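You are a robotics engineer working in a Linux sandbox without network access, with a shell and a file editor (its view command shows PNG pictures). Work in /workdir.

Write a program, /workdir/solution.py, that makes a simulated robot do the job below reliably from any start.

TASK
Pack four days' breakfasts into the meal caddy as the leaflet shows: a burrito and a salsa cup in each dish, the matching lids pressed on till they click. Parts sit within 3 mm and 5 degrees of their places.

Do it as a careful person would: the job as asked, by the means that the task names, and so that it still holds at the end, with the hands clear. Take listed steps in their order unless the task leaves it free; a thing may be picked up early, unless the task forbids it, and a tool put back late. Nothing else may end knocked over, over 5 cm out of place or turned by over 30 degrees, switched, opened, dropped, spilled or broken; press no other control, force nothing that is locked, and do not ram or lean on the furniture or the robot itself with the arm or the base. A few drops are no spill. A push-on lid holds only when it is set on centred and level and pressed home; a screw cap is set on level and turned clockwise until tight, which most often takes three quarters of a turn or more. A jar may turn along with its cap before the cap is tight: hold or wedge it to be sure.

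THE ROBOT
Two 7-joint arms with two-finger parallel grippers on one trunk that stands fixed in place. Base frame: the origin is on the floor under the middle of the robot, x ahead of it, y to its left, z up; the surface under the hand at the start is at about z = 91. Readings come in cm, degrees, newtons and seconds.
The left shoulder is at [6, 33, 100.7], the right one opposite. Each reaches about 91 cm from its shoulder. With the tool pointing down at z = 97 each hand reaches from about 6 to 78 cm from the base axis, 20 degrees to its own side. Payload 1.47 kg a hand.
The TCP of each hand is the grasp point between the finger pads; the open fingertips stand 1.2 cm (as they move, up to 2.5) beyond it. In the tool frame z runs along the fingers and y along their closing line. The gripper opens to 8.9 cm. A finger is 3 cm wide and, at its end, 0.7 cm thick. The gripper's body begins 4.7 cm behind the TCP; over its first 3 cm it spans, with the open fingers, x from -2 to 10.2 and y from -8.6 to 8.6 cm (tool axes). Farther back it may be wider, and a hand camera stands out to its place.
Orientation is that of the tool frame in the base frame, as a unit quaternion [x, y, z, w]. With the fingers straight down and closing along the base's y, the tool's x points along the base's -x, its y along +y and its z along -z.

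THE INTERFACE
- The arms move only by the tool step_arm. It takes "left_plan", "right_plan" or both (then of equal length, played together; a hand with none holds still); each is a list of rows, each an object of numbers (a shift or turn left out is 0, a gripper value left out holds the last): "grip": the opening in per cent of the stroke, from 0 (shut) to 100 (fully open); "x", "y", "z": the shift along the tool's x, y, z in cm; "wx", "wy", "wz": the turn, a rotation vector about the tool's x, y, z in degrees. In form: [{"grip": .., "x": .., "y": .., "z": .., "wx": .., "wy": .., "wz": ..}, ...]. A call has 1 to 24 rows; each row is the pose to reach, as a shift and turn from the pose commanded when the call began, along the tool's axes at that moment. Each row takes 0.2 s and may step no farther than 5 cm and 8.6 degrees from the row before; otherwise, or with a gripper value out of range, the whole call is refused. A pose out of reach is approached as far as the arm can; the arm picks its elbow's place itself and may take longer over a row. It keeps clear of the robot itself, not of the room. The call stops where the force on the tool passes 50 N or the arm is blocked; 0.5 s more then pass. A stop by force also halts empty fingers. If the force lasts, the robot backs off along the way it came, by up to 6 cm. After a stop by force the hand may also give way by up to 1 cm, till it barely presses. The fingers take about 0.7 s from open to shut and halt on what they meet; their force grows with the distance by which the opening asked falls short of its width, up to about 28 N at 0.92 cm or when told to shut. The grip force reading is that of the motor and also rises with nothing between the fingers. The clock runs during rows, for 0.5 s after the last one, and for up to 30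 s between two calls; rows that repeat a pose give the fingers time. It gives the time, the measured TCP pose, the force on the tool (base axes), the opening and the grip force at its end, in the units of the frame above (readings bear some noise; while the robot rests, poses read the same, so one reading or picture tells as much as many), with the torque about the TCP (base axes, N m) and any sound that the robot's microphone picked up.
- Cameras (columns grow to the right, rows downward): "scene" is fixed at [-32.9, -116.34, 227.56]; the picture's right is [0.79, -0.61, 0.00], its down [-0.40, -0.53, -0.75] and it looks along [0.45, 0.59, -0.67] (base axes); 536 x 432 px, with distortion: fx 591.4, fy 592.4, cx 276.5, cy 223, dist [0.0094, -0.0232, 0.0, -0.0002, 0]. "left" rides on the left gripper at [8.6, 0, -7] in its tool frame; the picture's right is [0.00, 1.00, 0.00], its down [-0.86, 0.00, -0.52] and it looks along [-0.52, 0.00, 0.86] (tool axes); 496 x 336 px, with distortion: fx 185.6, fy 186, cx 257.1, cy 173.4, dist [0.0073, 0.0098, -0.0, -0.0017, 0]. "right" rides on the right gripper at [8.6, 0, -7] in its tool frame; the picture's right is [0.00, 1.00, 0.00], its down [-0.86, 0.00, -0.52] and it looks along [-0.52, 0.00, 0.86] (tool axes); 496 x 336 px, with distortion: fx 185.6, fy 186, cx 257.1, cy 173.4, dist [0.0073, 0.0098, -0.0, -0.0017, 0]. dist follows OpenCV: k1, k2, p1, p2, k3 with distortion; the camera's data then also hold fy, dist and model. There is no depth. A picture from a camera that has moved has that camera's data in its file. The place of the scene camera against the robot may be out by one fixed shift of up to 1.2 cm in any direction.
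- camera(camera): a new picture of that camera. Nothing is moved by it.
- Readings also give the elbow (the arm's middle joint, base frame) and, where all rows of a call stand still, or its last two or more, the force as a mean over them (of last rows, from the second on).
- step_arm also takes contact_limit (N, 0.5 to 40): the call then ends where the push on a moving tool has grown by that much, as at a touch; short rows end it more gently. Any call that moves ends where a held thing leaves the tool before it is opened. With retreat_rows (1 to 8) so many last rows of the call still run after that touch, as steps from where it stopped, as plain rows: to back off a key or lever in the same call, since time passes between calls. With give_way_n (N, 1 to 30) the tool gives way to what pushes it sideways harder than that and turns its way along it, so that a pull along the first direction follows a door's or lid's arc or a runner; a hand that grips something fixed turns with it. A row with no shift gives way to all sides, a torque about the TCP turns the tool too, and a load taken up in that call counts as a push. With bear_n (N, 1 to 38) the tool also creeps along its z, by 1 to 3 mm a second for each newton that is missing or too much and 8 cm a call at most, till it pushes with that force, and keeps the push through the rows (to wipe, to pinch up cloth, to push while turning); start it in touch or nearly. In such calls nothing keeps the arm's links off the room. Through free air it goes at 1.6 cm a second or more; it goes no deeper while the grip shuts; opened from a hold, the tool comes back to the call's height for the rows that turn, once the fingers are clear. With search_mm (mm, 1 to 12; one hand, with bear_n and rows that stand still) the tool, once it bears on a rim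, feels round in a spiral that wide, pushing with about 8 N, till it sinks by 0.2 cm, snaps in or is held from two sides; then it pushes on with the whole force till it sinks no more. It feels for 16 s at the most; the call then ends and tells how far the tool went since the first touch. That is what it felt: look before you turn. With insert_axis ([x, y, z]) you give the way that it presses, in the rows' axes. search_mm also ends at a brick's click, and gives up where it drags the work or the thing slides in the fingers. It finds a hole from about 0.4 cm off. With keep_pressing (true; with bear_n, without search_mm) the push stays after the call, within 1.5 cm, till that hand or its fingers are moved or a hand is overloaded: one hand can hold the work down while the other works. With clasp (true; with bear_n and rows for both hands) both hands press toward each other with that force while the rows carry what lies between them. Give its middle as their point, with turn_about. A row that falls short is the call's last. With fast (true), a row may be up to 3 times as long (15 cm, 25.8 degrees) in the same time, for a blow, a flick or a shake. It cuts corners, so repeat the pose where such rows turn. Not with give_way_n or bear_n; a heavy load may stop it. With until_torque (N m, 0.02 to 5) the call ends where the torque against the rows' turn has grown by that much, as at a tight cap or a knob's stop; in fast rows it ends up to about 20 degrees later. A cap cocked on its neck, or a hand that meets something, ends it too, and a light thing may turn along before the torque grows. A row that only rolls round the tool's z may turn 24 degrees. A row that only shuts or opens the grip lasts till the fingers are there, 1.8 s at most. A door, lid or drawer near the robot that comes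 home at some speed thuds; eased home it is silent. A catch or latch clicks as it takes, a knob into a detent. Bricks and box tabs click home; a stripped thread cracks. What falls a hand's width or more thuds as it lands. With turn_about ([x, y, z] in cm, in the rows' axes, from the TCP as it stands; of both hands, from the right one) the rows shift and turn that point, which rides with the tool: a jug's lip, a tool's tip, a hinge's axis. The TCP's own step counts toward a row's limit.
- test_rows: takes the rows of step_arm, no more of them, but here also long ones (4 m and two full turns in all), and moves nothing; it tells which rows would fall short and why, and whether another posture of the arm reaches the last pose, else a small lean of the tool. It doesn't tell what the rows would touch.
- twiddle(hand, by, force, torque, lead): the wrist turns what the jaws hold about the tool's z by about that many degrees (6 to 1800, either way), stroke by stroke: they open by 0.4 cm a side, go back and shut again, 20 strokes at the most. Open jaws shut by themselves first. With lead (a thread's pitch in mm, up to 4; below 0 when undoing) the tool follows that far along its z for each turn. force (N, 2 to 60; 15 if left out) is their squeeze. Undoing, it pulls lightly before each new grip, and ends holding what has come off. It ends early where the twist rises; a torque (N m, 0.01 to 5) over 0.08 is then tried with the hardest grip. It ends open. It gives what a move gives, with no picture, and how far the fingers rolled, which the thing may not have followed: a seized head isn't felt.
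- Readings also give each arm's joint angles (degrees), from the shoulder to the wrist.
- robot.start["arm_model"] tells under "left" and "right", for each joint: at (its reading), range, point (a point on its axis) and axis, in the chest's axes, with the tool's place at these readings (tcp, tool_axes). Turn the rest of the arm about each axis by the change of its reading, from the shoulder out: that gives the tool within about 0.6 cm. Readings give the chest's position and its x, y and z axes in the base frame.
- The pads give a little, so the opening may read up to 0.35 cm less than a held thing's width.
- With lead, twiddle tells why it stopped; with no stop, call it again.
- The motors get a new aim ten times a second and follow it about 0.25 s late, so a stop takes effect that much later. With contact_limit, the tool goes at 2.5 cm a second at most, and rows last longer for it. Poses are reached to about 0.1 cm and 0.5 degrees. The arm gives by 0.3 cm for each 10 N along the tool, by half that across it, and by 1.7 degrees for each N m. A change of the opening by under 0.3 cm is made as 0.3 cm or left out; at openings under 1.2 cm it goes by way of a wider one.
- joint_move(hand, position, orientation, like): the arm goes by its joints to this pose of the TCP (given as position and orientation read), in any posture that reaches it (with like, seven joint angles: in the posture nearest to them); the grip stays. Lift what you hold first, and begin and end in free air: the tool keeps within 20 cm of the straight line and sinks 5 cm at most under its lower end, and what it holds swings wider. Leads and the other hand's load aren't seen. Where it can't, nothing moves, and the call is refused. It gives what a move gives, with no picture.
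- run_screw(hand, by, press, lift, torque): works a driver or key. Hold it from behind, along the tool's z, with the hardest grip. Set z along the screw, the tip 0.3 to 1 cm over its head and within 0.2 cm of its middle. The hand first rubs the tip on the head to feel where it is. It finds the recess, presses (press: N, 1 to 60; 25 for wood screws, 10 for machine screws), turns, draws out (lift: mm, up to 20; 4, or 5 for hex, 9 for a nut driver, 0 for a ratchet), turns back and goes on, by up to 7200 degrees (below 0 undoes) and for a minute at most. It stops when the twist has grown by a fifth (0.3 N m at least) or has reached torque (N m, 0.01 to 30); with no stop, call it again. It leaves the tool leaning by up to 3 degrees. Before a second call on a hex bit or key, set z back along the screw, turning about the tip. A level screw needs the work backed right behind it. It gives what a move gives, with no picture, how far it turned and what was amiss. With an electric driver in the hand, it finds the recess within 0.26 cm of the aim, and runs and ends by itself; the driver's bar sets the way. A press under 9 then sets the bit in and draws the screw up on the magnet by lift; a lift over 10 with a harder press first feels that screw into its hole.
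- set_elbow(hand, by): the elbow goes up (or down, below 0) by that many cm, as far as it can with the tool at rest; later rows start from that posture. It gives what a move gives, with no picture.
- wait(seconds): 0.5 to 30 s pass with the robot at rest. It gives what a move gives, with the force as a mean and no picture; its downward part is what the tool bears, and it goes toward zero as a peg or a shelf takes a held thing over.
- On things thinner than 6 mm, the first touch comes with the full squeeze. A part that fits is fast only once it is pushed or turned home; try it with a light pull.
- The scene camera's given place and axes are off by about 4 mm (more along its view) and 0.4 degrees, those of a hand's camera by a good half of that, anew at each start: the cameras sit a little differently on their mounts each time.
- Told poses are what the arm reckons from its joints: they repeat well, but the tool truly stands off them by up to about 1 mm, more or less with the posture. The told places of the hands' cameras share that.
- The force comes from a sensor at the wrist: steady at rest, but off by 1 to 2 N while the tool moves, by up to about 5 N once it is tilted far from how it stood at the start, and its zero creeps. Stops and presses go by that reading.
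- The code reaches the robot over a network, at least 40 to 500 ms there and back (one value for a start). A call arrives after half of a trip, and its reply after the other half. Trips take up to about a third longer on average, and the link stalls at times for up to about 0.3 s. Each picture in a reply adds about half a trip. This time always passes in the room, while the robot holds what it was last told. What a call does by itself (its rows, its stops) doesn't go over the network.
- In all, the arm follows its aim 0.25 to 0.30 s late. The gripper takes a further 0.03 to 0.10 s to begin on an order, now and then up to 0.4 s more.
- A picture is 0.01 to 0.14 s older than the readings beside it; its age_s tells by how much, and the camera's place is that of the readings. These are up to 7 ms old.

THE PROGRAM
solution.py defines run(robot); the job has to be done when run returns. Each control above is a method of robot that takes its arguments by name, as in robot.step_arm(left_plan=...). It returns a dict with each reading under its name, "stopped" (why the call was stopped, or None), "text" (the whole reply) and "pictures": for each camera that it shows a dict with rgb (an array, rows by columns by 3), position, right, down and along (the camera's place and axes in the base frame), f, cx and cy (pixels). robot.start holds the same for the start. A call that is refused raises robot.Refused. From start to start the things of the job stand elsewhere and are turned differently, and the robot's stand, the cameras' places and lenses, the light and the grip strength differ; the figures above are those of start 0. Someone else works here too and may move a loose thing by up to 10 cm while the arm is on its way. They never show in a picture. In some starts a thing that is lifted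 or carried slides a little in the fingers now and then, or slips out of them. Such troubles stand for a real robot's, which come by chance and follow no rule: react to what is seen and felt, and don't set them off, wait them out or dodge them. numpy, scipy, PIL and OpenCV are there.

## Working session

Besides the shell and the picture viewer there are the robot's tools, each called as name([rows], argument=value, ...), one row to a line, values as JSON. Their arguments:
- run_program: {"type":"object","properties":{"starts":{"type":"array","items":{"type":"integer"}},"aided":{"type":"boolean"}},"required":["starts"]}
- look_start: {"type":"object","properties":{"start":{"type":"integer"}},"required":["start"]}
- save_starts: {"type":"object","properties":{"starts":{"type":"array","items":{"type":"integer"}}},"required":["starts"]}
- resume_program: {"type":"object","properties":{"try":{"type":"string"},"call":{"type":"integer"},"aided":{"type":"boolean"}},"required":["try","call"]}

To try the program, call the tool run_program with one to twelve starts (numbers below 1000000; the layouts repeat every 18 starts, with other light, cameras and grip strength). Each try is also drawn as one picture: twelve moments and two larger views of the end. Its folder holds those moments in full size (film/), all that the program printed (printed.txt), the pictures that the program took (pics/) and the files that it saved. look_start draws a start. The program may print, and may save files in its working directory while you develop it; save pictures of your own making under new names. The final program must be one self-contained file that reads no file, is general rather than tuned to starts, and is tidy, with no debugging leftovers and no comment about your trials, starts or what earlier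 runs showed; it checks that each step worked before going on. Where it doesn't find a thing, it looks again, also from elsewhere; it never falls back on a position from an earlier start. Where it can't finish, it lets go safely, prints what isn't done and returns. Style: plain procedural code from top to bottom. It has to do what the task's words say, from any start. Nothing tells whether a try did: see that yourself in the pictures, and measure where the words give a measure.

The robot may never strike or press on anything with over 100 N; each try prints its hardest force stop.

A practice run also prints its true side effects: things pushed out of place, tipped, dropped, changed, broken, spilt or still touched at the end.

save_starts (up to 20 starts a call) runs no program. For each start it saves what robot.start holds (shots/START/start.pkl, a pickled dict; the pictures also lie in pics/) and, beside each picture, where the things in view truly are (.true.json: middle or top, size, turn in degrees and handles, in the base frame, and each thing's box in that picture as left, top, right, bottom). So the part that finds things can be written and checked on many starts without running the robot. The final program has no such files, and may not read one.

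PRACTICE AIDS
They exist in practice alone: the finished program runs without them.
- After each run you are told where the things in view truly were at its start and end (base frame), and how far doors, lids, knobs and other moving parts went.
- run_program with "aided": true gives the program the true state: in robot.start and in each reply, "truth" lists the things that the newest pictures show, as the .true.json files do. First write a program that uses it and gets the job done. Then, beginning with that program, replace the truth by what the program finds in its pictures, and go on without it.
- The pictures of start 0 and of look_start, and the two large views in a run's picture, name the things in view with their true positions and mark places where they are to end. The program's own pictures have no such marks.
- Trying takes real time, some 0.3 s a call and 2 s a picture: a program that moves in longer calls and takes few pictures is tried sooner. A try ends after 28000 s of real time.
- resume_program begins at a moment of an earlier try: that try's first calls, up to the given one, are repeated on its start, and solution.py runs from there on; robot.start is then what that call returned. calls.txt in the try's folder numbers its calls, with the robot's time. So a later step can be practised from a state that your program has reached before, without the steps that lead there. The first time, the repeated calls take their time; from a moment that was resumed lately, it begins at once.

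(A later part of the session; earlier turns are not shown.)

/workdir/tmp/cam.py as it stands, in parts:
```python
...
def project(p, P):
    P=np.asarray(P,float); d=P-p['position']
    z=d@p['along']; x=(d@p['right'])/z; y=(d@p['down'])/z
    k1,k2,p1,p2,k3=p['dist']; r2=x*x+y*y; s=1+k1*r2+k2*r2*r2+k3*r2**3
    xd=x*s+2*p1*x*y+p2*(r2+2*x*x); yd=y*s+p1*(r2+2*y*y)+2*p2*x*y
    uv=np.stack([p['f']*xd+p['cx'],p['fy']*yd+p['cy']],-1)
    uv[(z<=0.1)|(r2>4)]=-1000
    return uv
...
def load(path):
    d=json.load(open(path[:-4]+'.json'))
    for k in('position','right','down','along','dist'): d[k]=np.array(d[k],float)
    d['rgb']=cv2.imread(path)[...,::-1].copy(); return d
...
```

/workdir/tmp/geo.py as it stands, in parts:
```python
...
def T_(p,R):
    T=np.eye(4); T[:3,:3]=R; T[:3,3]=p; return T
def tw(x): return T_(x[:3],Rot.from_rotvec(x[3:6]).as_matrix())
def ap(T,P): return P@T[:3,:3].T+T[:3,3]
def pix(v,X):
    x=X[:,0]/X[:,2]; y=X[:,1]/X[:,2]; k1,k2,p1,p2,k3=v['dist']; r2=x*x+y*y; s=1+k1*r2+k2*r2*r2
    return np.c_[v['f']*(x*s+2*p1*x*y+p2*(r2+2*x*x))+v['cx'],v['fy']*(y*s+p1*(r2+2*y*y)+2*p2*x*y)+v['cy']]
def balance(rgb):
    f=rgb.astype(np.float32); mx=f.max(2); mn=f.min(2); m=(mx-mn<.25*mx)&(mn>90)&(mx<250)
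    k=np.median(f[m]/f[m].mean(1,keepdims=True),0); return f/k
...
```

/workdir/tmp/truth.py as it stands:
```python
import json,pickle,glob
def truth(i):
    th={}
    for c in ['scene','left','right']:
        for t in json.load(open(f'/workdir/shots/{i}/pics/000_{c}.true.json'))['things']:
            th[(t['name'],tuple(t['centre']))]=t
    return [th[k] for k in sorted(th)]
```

View /workdir/tmp/a.png

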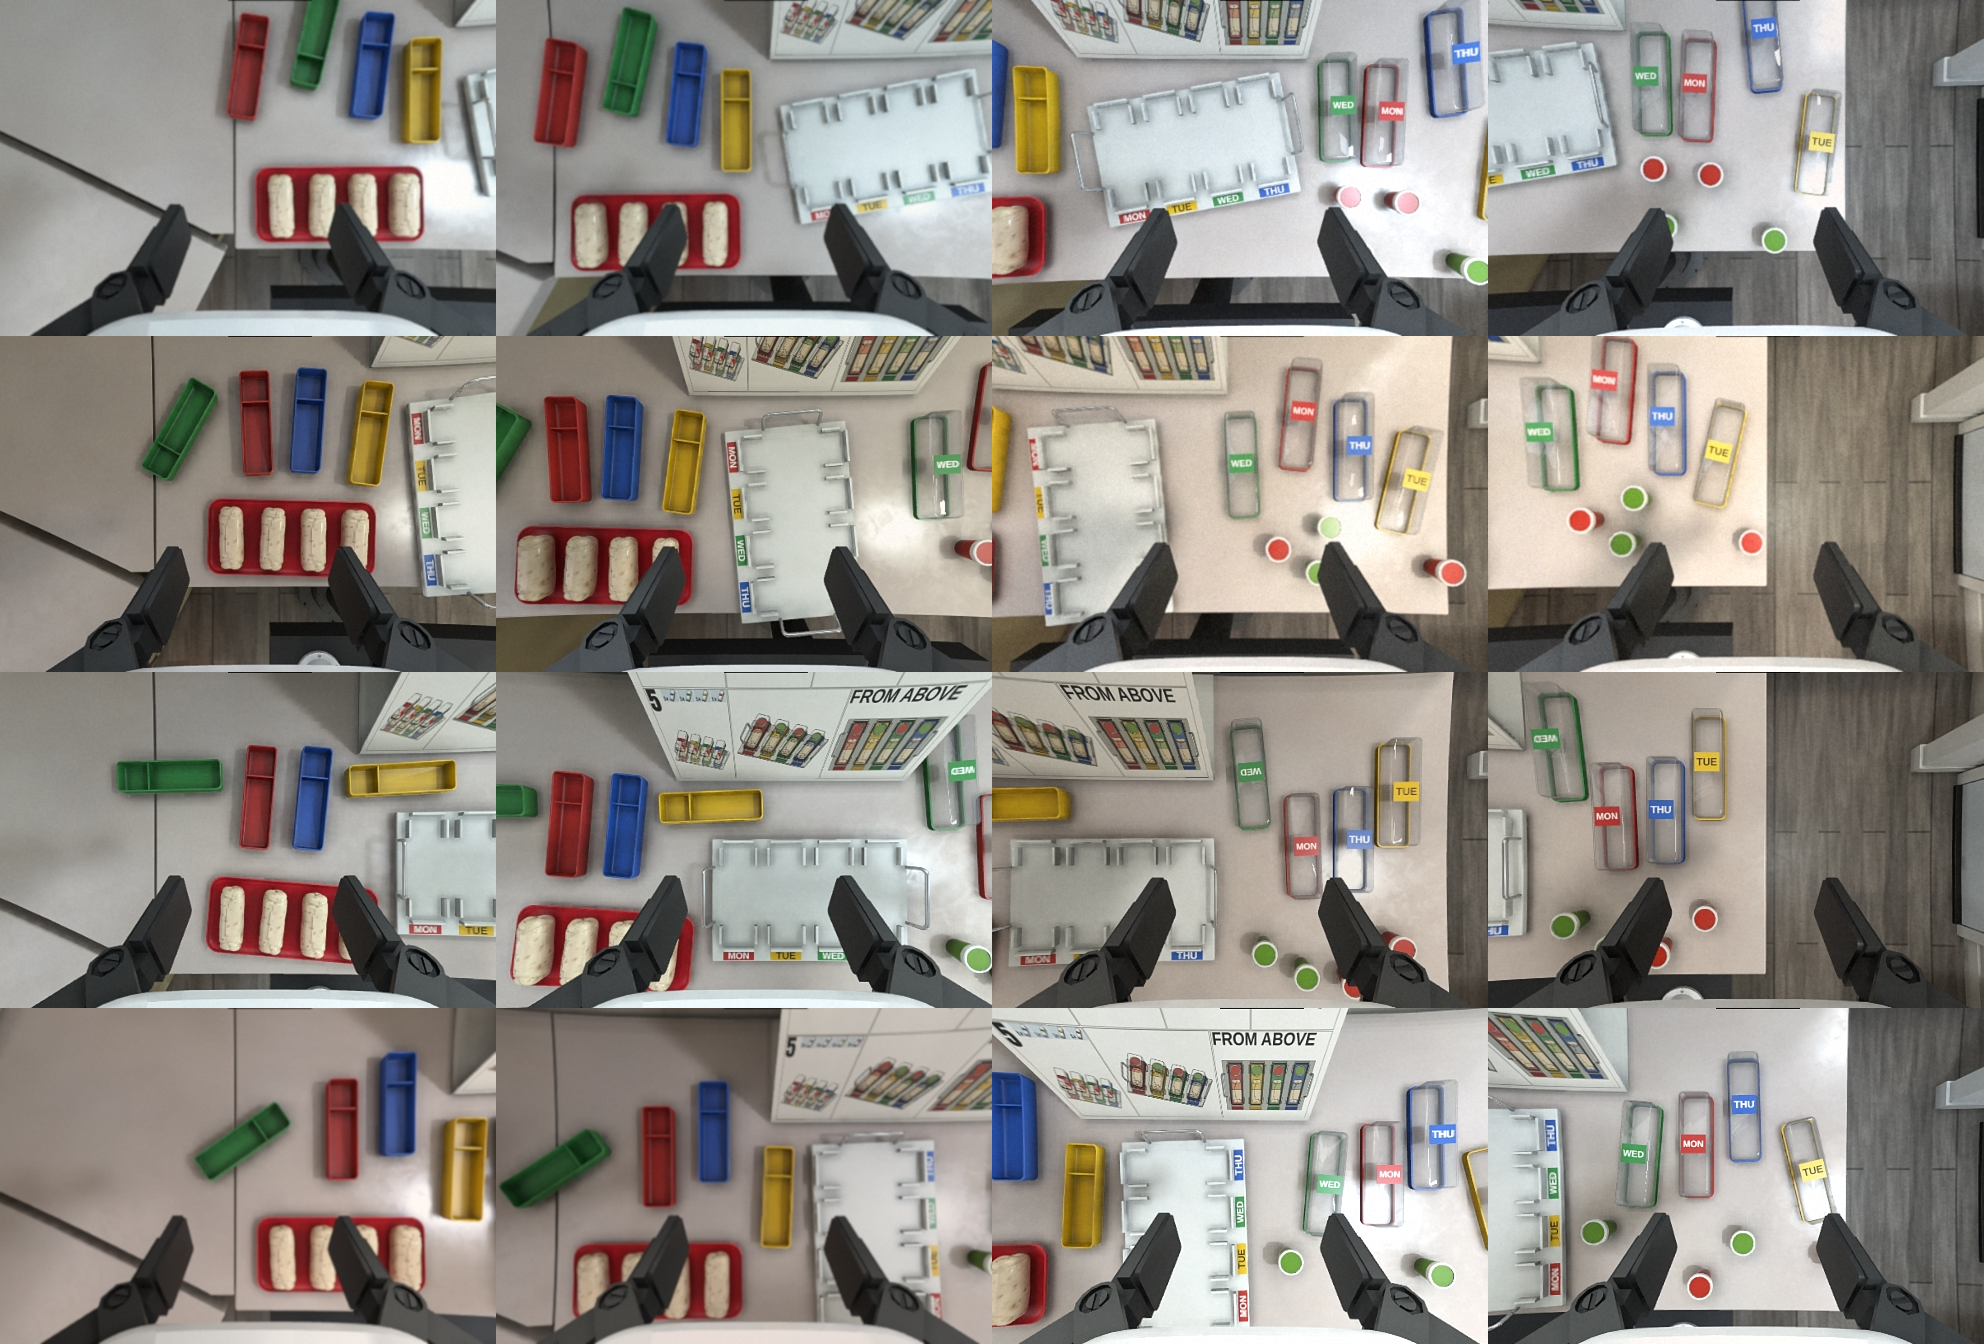

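```bash
cd /workdir && python3 - <<'E'
import sys; sys.path.insert(0,'tmp')
import numpy as np,pickle,cv2
from truth import truth
from cam import *
from geo import balance
seen={}
for i in range(18):
    for t in truth(i): seen.setdefault(t['name'].split()[-1],t)
for k,t in seen.items(): print(k,t['size'],t['foot_top_z'])
def hs(c):
    a=c[...,0]-(c[...,1]+c[...,2])/2; b=(c[...,1]-c[...,2])*.866
    return np.degrees(np.arctan2(b,a)),np.hypot(a,b)/(c.max(-1)+12),c.max(-1)
D={}
for s in (18,20,21,22,26,28):
    L=pickle.load(open(f'runs/008_start{s}/log.pkl','rb'))
    for tag,h,p,r in L[2:]:
        im=cv2.blur(balance(p['rgb']),(3,3))
        for t in truth(s%18):
            k=t['name'].split()[-1]; c=np.array(t['centre']); c[2]=t['foot_top_z'][1]
            if k=='lid': a=np.radians(t['yaw']); c[:2]+=1.15*np.array([-np.sin(a),np.cos(a)])
            if k=='caddy': c[2]=92.2
            u=project(p,c[None])[0]
            if 5<u[0]<490 and 5<u[1]<205 or 195<u[0]<325 and 5<u[1]<300:
                D.setdefault(t['name'],[]).append(hs(im[int(u[1]+.5),int(u[0]+.5)]))
for k,v in sorted(D.items()):
    v=np.array(v); print(k,len(v),'hue',np.percentile(v[:,0],[0,50,100]).round(),'sat',np.percentile(v[:,1],[0,50,100]).round(2),'val',np.percentile(v[:,2],[0,50,100]).round())
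L=pickle.load(open('runs/006_start13/log.pkl','rb'))
ims=[l[2]['rgb'] for l in L]
idx=[0,2,3,4,5,6,8,9,11,12,13,15]
cv2.imwrite('tmp/a.png',np.vstack([np.hstack([ims[i] for i in idx[k:k+4]]) for k in (0,4,8)])[...,::-1])
E
```

```text
dish [5.4, 18.4, 2.2] [91.0, 93.2]
burrito [11.2, 4.2, 3.6] [91.4, 95.0]
lid [6.0, 19.0, 3.4] [91.0, 94.4]
cup [4.4, 4.4, 3.5] [91.0, 94.5]
caddy [38.1, 22.4, 4.5] [91.0, 95.5]
blue burrito dish 13 hue [-138. -136. -135.] sat [0.47 0.54 0.61] val [104. 132. 187.]
chilled burrito 16 hue [37. 44. 58.] sat [0.07 0.11 0.14] val [174. 206. 245.]
green burrito dish 10 hue [130. 134. 136.] sat [0.39 0.41 0.46] val [ 69.  98. 122.]
green dome lid 14 hue [132. 135. 143.] sat [0.24 0.39 0.43] val [119. 152. 199.]
green salsa cup 9 hue [ 91.  93. 114.] sat [0.14 0.48 0.52] val [137. 171. 239.]
meal caddy 9 hue [-172. -161. -154.] sat [0.04 0.06 0.09] val [195. 222. 235.]
red burrito dish 12 hue [-1. -0.  1.] sat [0.45 0.57 0.67] val [106. 118. 166.]
red dome lid 11 hue [-5. -0.  2.] sat [0.25 0.54 0.58] val [126. 199. 237.]
red salsa cup 10 hue [-13.   3.   5.] sat [0.16 0.64 0.69] val [156. 200. 255.]
yellow burrito dish 16 hue [45. 48. 49.] sat [0.5  0.65 0.74] val [114. 154. 204.]
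yellow dome lid 9 hue [49. 53. 63.] sat [0.3  0.47 0.62] val [189. 238. 252.]
```

View /workdir/tmp/a.png

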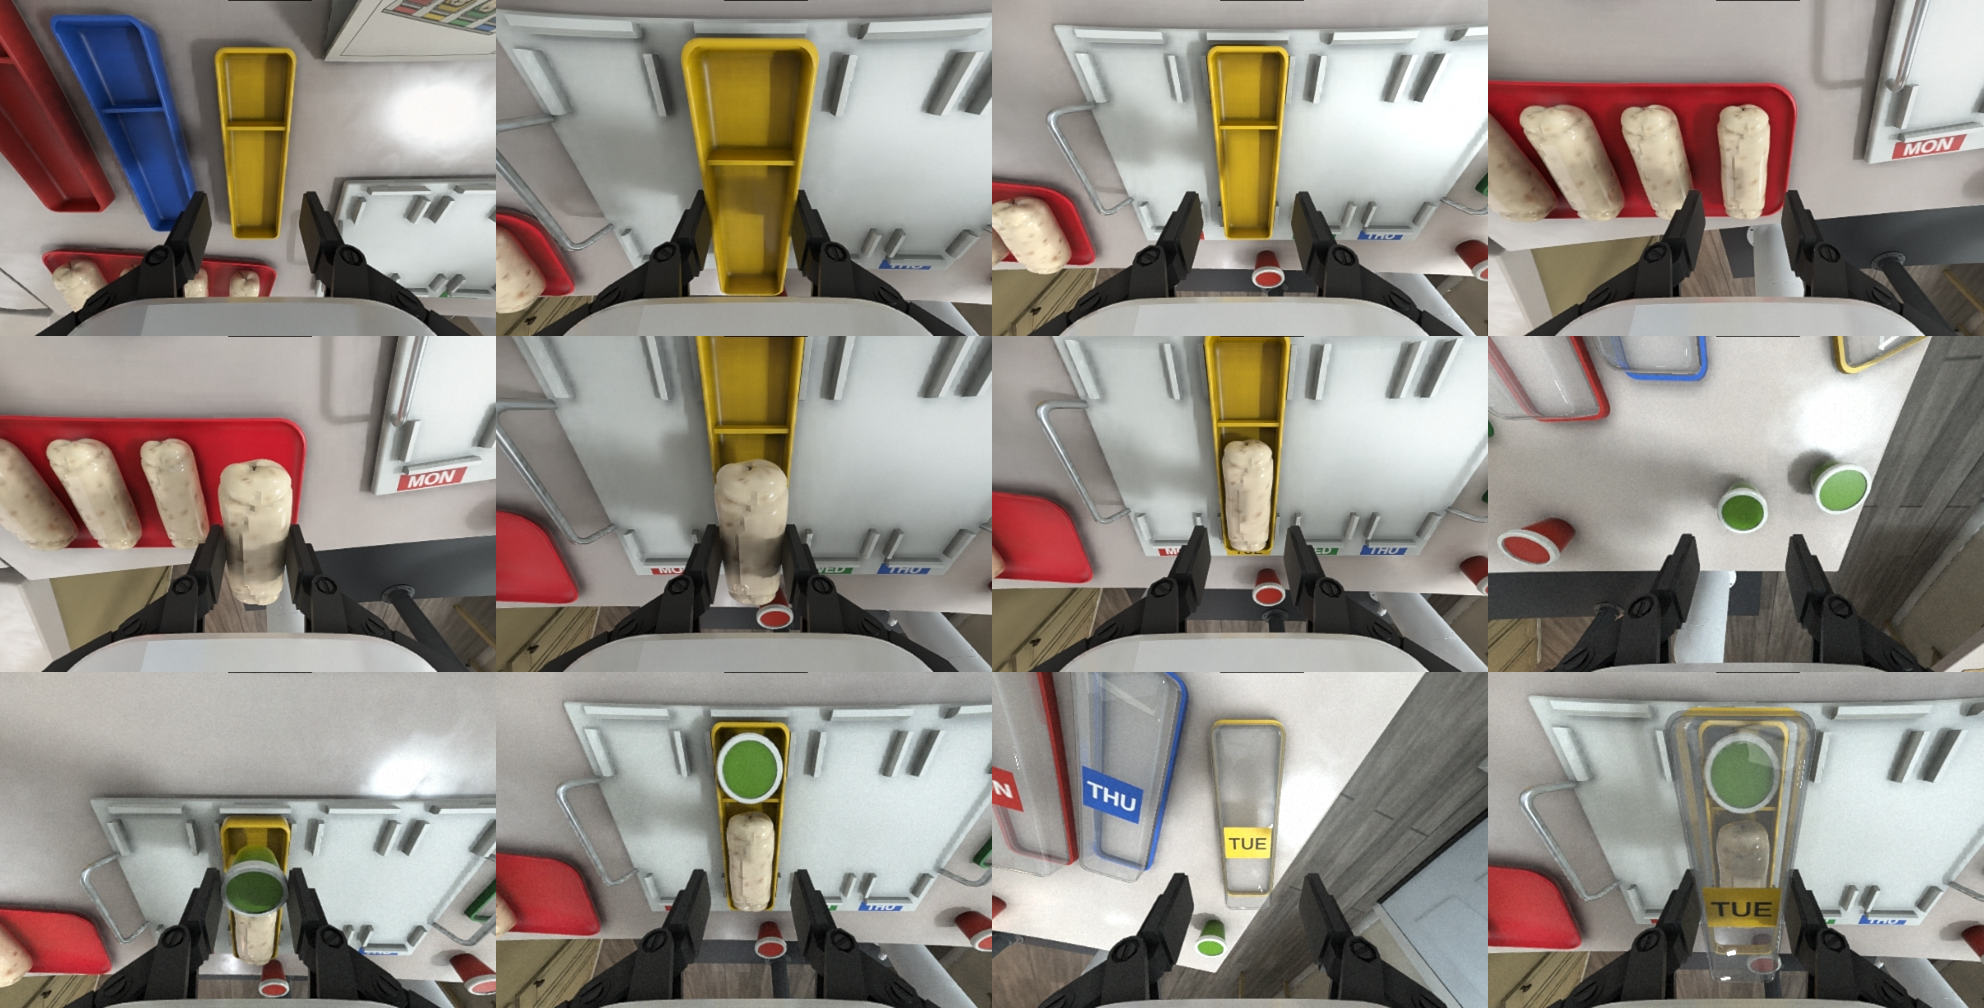

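```bash
cd /workdir && python3 - <<'E'
import sys; sys.path.insert(0,'tmp')
import numpy as np,pickle,cv2
from geo import *
views,M,mount,things,G=pickle.load(open('tmp/geo_13.pkl','rb'))
print({k:round(float(v),3) for k,v in G.items()}); print(mount)
cad=[t for t in things if t['kind']=='caddy'][0]; print(cad['x'])
Tc=T_([*cad['x'][:2],91],Rot.from_rotvec([0,0,cad['x'][2]]).as_matrix())
L=pickle.load(open('runs/006_start13/log.pkl','rb'))
def rect(i,T,z,x0,x1,y0,y1,res):
    tag,h,p,r=L[i]; C=T_(p['position'],np.c_[p['right'],p['down'],p['along']])@tw(mount[h])
    X,Y=np.meshgrid(np.arange(x0,x1,res),np.arange(y1,y0,-res)); u=pix(p,ap(np.linalg.inv(C)@T,np.c_[X.ravel(),Y.ravel(),np.full(X.size,z)])).reshape(*X.shape,2).astype(np.float32)
    im=cv2.remap(p['rgb'],u,None,cv2.INTER_CUBIC)
    for x in range(int(x0),int(x1)+1):
        for y in range(int(y0),int(y1)+1): cv2.circle(im,(int(round((x-x0)/res)),int(round((y1-y)/res))),2 if x%5==0 and y%5==0 else 1,(255,0,255),-1)
    return im
Ts=Tc@T_([-4.3,.8,0],np.eye(3))
a=[rect(3,Ts,2.1,-6,8,-12,12,.03),rect(8,Ts,2.1,-6,8,-12,12,.03)]
z=[cv2.resize(L[i][2]['rgb'][20:300,170:345],(500,800),interpolation=cv2.INTER_CUBIC) for i in(15,19)]
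cv2.imwrite('tmp/a.png',np.hstack(a+z)[...,::-1])
E
```

```text
{'dw': 2.648, 'dl': 9.123, 'dr': 0.645, 'dbw': 2.503, 'dbl': 9.112, 'lw': 3.006, 'll': 9.501, 'lr': 1.145, 'lh': 0.978, 'tw': 2.137, 'tl': 1.64, 'tz': 3.423, 'pitch': 8.61, 'cw': 2.836, 'ch': 0.897, 'cy': -10.203, 'cz': 1.234, 'disc': 1.866, 'cupz': 3.488, 'foot': 1.557, 'neck': 2.011, 'bl': 5.445, 'bw': 2.142, 'bh': 1.906, 'be': 1.542, 'bk': 0.452, 'fw': 1.563, 'ft': 0.7, 'fz': -0.223, 'fc': 0.111}
{'left': array([ 0.084,  0.335, -0.527, -0.   ,  0.004,  0.   ]), 'right': array([ 0.152,  0.033,  0.058,  0.003,  0.003, -0.003])}
[47.084  6.533 -1.54 ]
```

View /workdir/tmp/a.png

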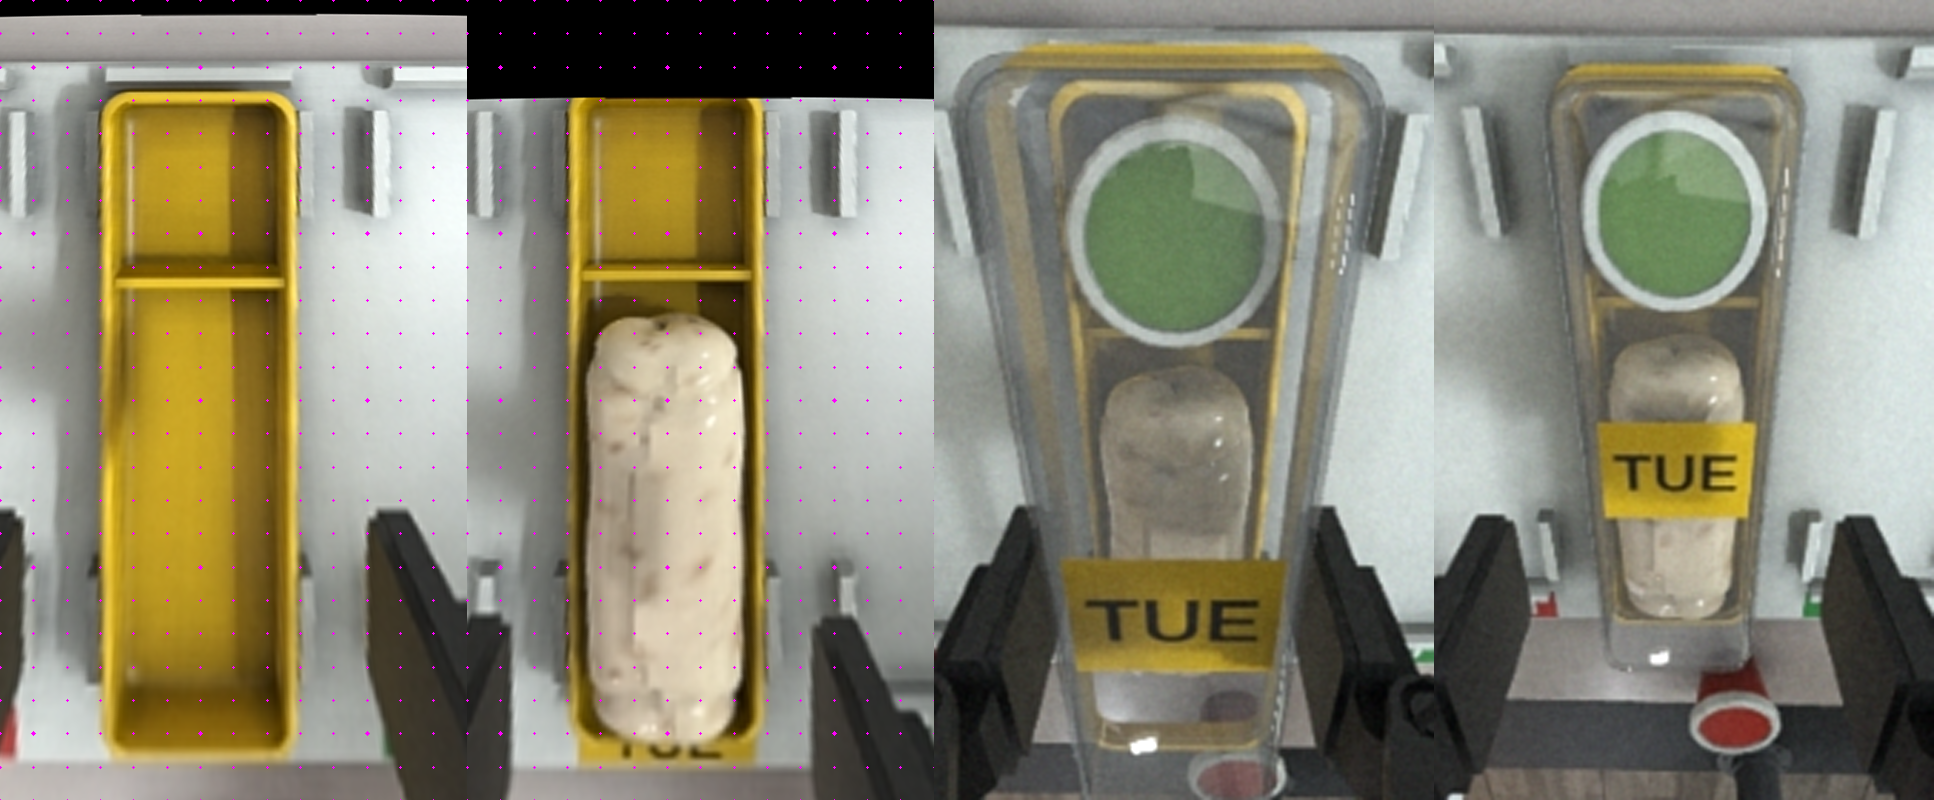

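```bash
cd /workdir && sed -e 's/ F .* gap/ gap/' -e 's/stopped.*got/STOP/' runs/006_start13/out.txt | grep -v truth | cut -c1-130 | head -52
```

```text
go g6.20 [ 59.54  33.97 100.02] err [-0.01  0.04  0.02] [-0.12  0.34 -0.01] gap 6.2 0.1  t 9.2 
go [59.5  34.01 94.07] err [-0.05  0.08 -0.03] [-0.12  0.34 -0.24] gap 6.2 0.0  t 12.3 
go g5.60 [59.49 33.99 94.09] err [-0.06  0.06 -0.01] [ 0.34  0.   -0.24] gap 5.6 0.1  t 13.3 
go g5.25 [59.49 33.99 94.09] err [-0.06  0.06 -0.01] [ 0.34  0.   -0.24] gap 5.4 5.3  t 14.6 
go g4.90 [59.49 33.99 94.1 ] err [-0.06  0.06  0.  ] [ 0.34  0.12 -0.24] gap 5.4 15.5  t 15.4 
go [ 59.52  33.93 100.  ] err [-0.03  0.    0.  ] [ 0.   -0.11 -0.13] gap 5.4 15.7  t 16.4 
go [ 47.66  10.91 100.06] err [-0.    0.04  0.06] [0.   0.   0.13] gap 5.4 15.5  t 18.4 
go [47.66 10.86 97.28] err [-0.   -0.01  0.08] [0.   0.   0.01] gap 5.4 15.6  t 19.2 
go [47.68 10.86 95.3 ] err [ 0.02 -0.01  0.3 ] [0.   0.   0.01] gap 5.4 15.3 STOP t 21.7 
go g6.20 [47.68 10.86 95.3 ] err [ 0.02 -0.01  0.  ] [0.   0.   0.01] gap 6.24 0.0  t 22.7 
go [ 47.62  10.92 101.19] err [-0.04  0.05 -0.01] [0.   0.   0.01] gap 6.24 0.1  t 23.7 
go g5.40 [ 36.89  35.85 100.36] err [-0.06  0.07 -0.04] [-0.24 -0.1   0.12] gap 5.43 0.0  t 25.9 
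go [36.92 35.77 95.3 ] err [-0.03 -0.01 -0.  ] [ 0.23 -0.02  0.  ] gap 5.43 0.0  t 28.7 
go g4.70 [36.92 35.77 95.31] err [-0.03 -0.01  0.01] [ 0.23 -0.02  0.  ] gap 4.72 0.0  t 30.1 
go g4.38 [36.92 35.77 95.31] err [-0.03 -0.01  0.01] [ 0.23 -0.02  0.  ] gap 4.45 0.0  t 31.3 
go g4.05 [36.92 35.77 95.31] err [-0.03 -0.01  0.01] [ 0.23 -0.02  0.  ] gap 4.24 5.4  t 32.5 
go [ 36.92  35.78 101.42] err [-0.03  0.    0.02] [ 0.23 -0.02  0.  ] gap 4.24 5.2  t 34.1 
go [ 45.01  10.73 101.43] err [ 0.05 -0.06  0.03] [-0.12  0.11 -0.22] gap 4.24 5.5  t 36.0 
go [44.91 10.81 99.17] err [-0.05  0.02 -0.03] [-0.    0.11 -0.1 ] gap 4.24 5.2  t 36.9 
go [44.94 10.76 96.79] err [-0.02 -0.03  0.29] [-0.11 -0.   -0.22] gap 4.24 5.3 STOP t 39.7 
go g5.20 [44.94 10.76 96.79] err [-0.02 -0.03  0.  ] [-0.11 -0.   -0.22] gap 5.2 0.0  t 40.9 
go [ 44.92  10.85 102.21] err [-0.04  0.06  0.01] [-0.11 -0.   -0.1 ] gap 5.2 0.0  t 41.9 
go g5.80 [ 38.48 -41.45 101.1 ] err [-0.02 -0.1   0.1 ] [0.11 0.23 0.  ] gap 5.8 0.0  t 47.4 
go [ 38.49 -41.37  95.91] err [-0.01 -0.02  0.06] [0.11 0.23 0.23] gap 5.8 0.0  t 50.2 
go g4.90 [ 38.49 -41.37  95.92] err [-0.01 -0.02  0.07] [0.11 0.23 0.23] gap 4.88 0.1  t 51.6 
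go g4.58 [ 38.49 -41.37  95.92] err [-0.01 -0.02  0.07] [0.11 0.23 0.23] gap 4.6 0.1  t 52.8 
go g4.25 [ 38.49 -41.37  95.92] err [-0.01 -0.02  0.07] [0.11 0.23 0.23] gap 4.36 1.1  t 54.0 
go [ 38.53 -41.39 102.05] err [ 0.03 -0.04  0.05] [0.11 0.23 0.23] gap 4.36 1.4  t 55.7 
go [ 54.2   10.93 101.97] err [ 0.14 -0.15 -0.03] [-0.11 -0.12 -0.08] gap 4.36 1.0  t 59.0 
go [ 54.12  11.03 100.1 ] err [ 0.06 -0.05 -0.1 ] [-0.11 -0.12  0.03] gap 4.36 1.5  t 60.0 
go [54.1  11.07 97.45] err [ 0.04 -0.01  0.45] [ 0.   -0.23  0.03] gap 4.36 4.2 STOP t 63.0 
go g5.40 [54.11 11.08 97.46] err [0.05 0.   0.01] [ 0.   -0.23  0.03] gap 5.4 0.0  t 64.0 
go [ 54.14  11.02 102.23] err [ 0.08 -0.06  0.03] [-0.23 -0.    0.03] gap 5.4 0.1  t 65.2 
go [ 47.75  10.78 102.27] err [ 0.09 -0.09  0.07] [-0.23 -0.    0.03] gap 5.4 0.0  t 66.3 
go g7.00 [ 58.02 -47.31 102.22] err [ 0.05 -0.01  0.22] [ 0.31  0.18 -0.01] gap 6.99 0.0  t 69.9 
go [ 57.94 -47.37  94.73] err [-0.03 -0.07  0.13] [ 0.09  0.14 -0.26] gap 6.99 0.0  t 73.5 
go g6.20 [ 57.96 -47.38  94.73] err [-0.01 -0.08  0.13] [ 0.09  0.14 -0.26] gap 6.2 0.1  t 75.0 
go g5.85 [ 57.95 -47.38  94.73] err [-0.02 -0.08  0.13] [ 0.09  0.14 -0.26] gap 5.88 0.0  t 76.2 
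go g5.50 [ 57.95 -47.38  94.73] err [-0.02 -0.08  0.13] [ 0.09  0.14 -0.26] gap 5.49 0.1  t 77.4 
go g5.15 [ 57.95 -47.38  94.75] err [-0.02 -0.08  0.15] [ 0.09  0.14 -0.26] gap 5.28 5.3  t 78.6 
go [ 57.94 -47.39 101.18] err [-0.03 -0.09  0.18] [-0.11 -0.02 -0.26] gap 5.28 5.5  t 80.2 
go [ 47.72  10.8  101.1 ] err [ 0.06 -0.07  0.1 ] [-0.11 -0.12  0.13] gap 5.28 5.0  t 84.1 
go [ 47.73  10.83 100.29] err [ 0.07 -0.04  0.09] [-0.11 -0.12  0.13] gap 5.36 6.6  t 84.9 
go [47.69 10.86 98.42] err [ 0.03 -0.01  0.02] [-0.11 -0.12  0.13] gap 5.4 8.8  t 86.3 
go [47.69 10.83 97.69] err [ 0.03 -0.04  0.89] [-0.11 -0.12  0.13] gap 5.4 8.6 STOP t 89.1 
bear4 [47.72 10.87 97.67] err [ 0.06 -0.   -0.02] [ 0.   -0.11  0.13] gap 5.4 8.5  t 91.2 
bear8 [47.73 10.88 97.66] err [ 0.07  0.01 -0.01] [ 0.12 -0.34  0.13] gap 5.4 8.6  t 93.2 
bear12 [47.77 10.9  97.37] err [ 0.11  0.03 -0.29] [ 0.24 -0.45  0.13] gap 5.4 9.0  t 95.2 
bear16 [47.81 10.92 96.86] err [ 0.15  0.05 -0.51] [ 0.35 -0.57  0.13] gap 5.4 8.9  t 97.2 
bear22 [47.82 10.9  96.76] err [ 0.16  0.03 -0.1 ] [ 0.12 -0.57  0.01] gap 5.4 8.8  t 99.2 {'heard': 'snap'}
go g6.80 [47.79 10.87 96.77] err [ 0.13 -0.    0.01] [ 0.01 -0.46  0.01] gap 6.76 0.1  t 101.2 
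go [ 47.65  10.86 102.57] err [-0.01 -0.01 -1.63] [-0.    0.23  0.01] gap 6.76 0.0  t 102.4 
```

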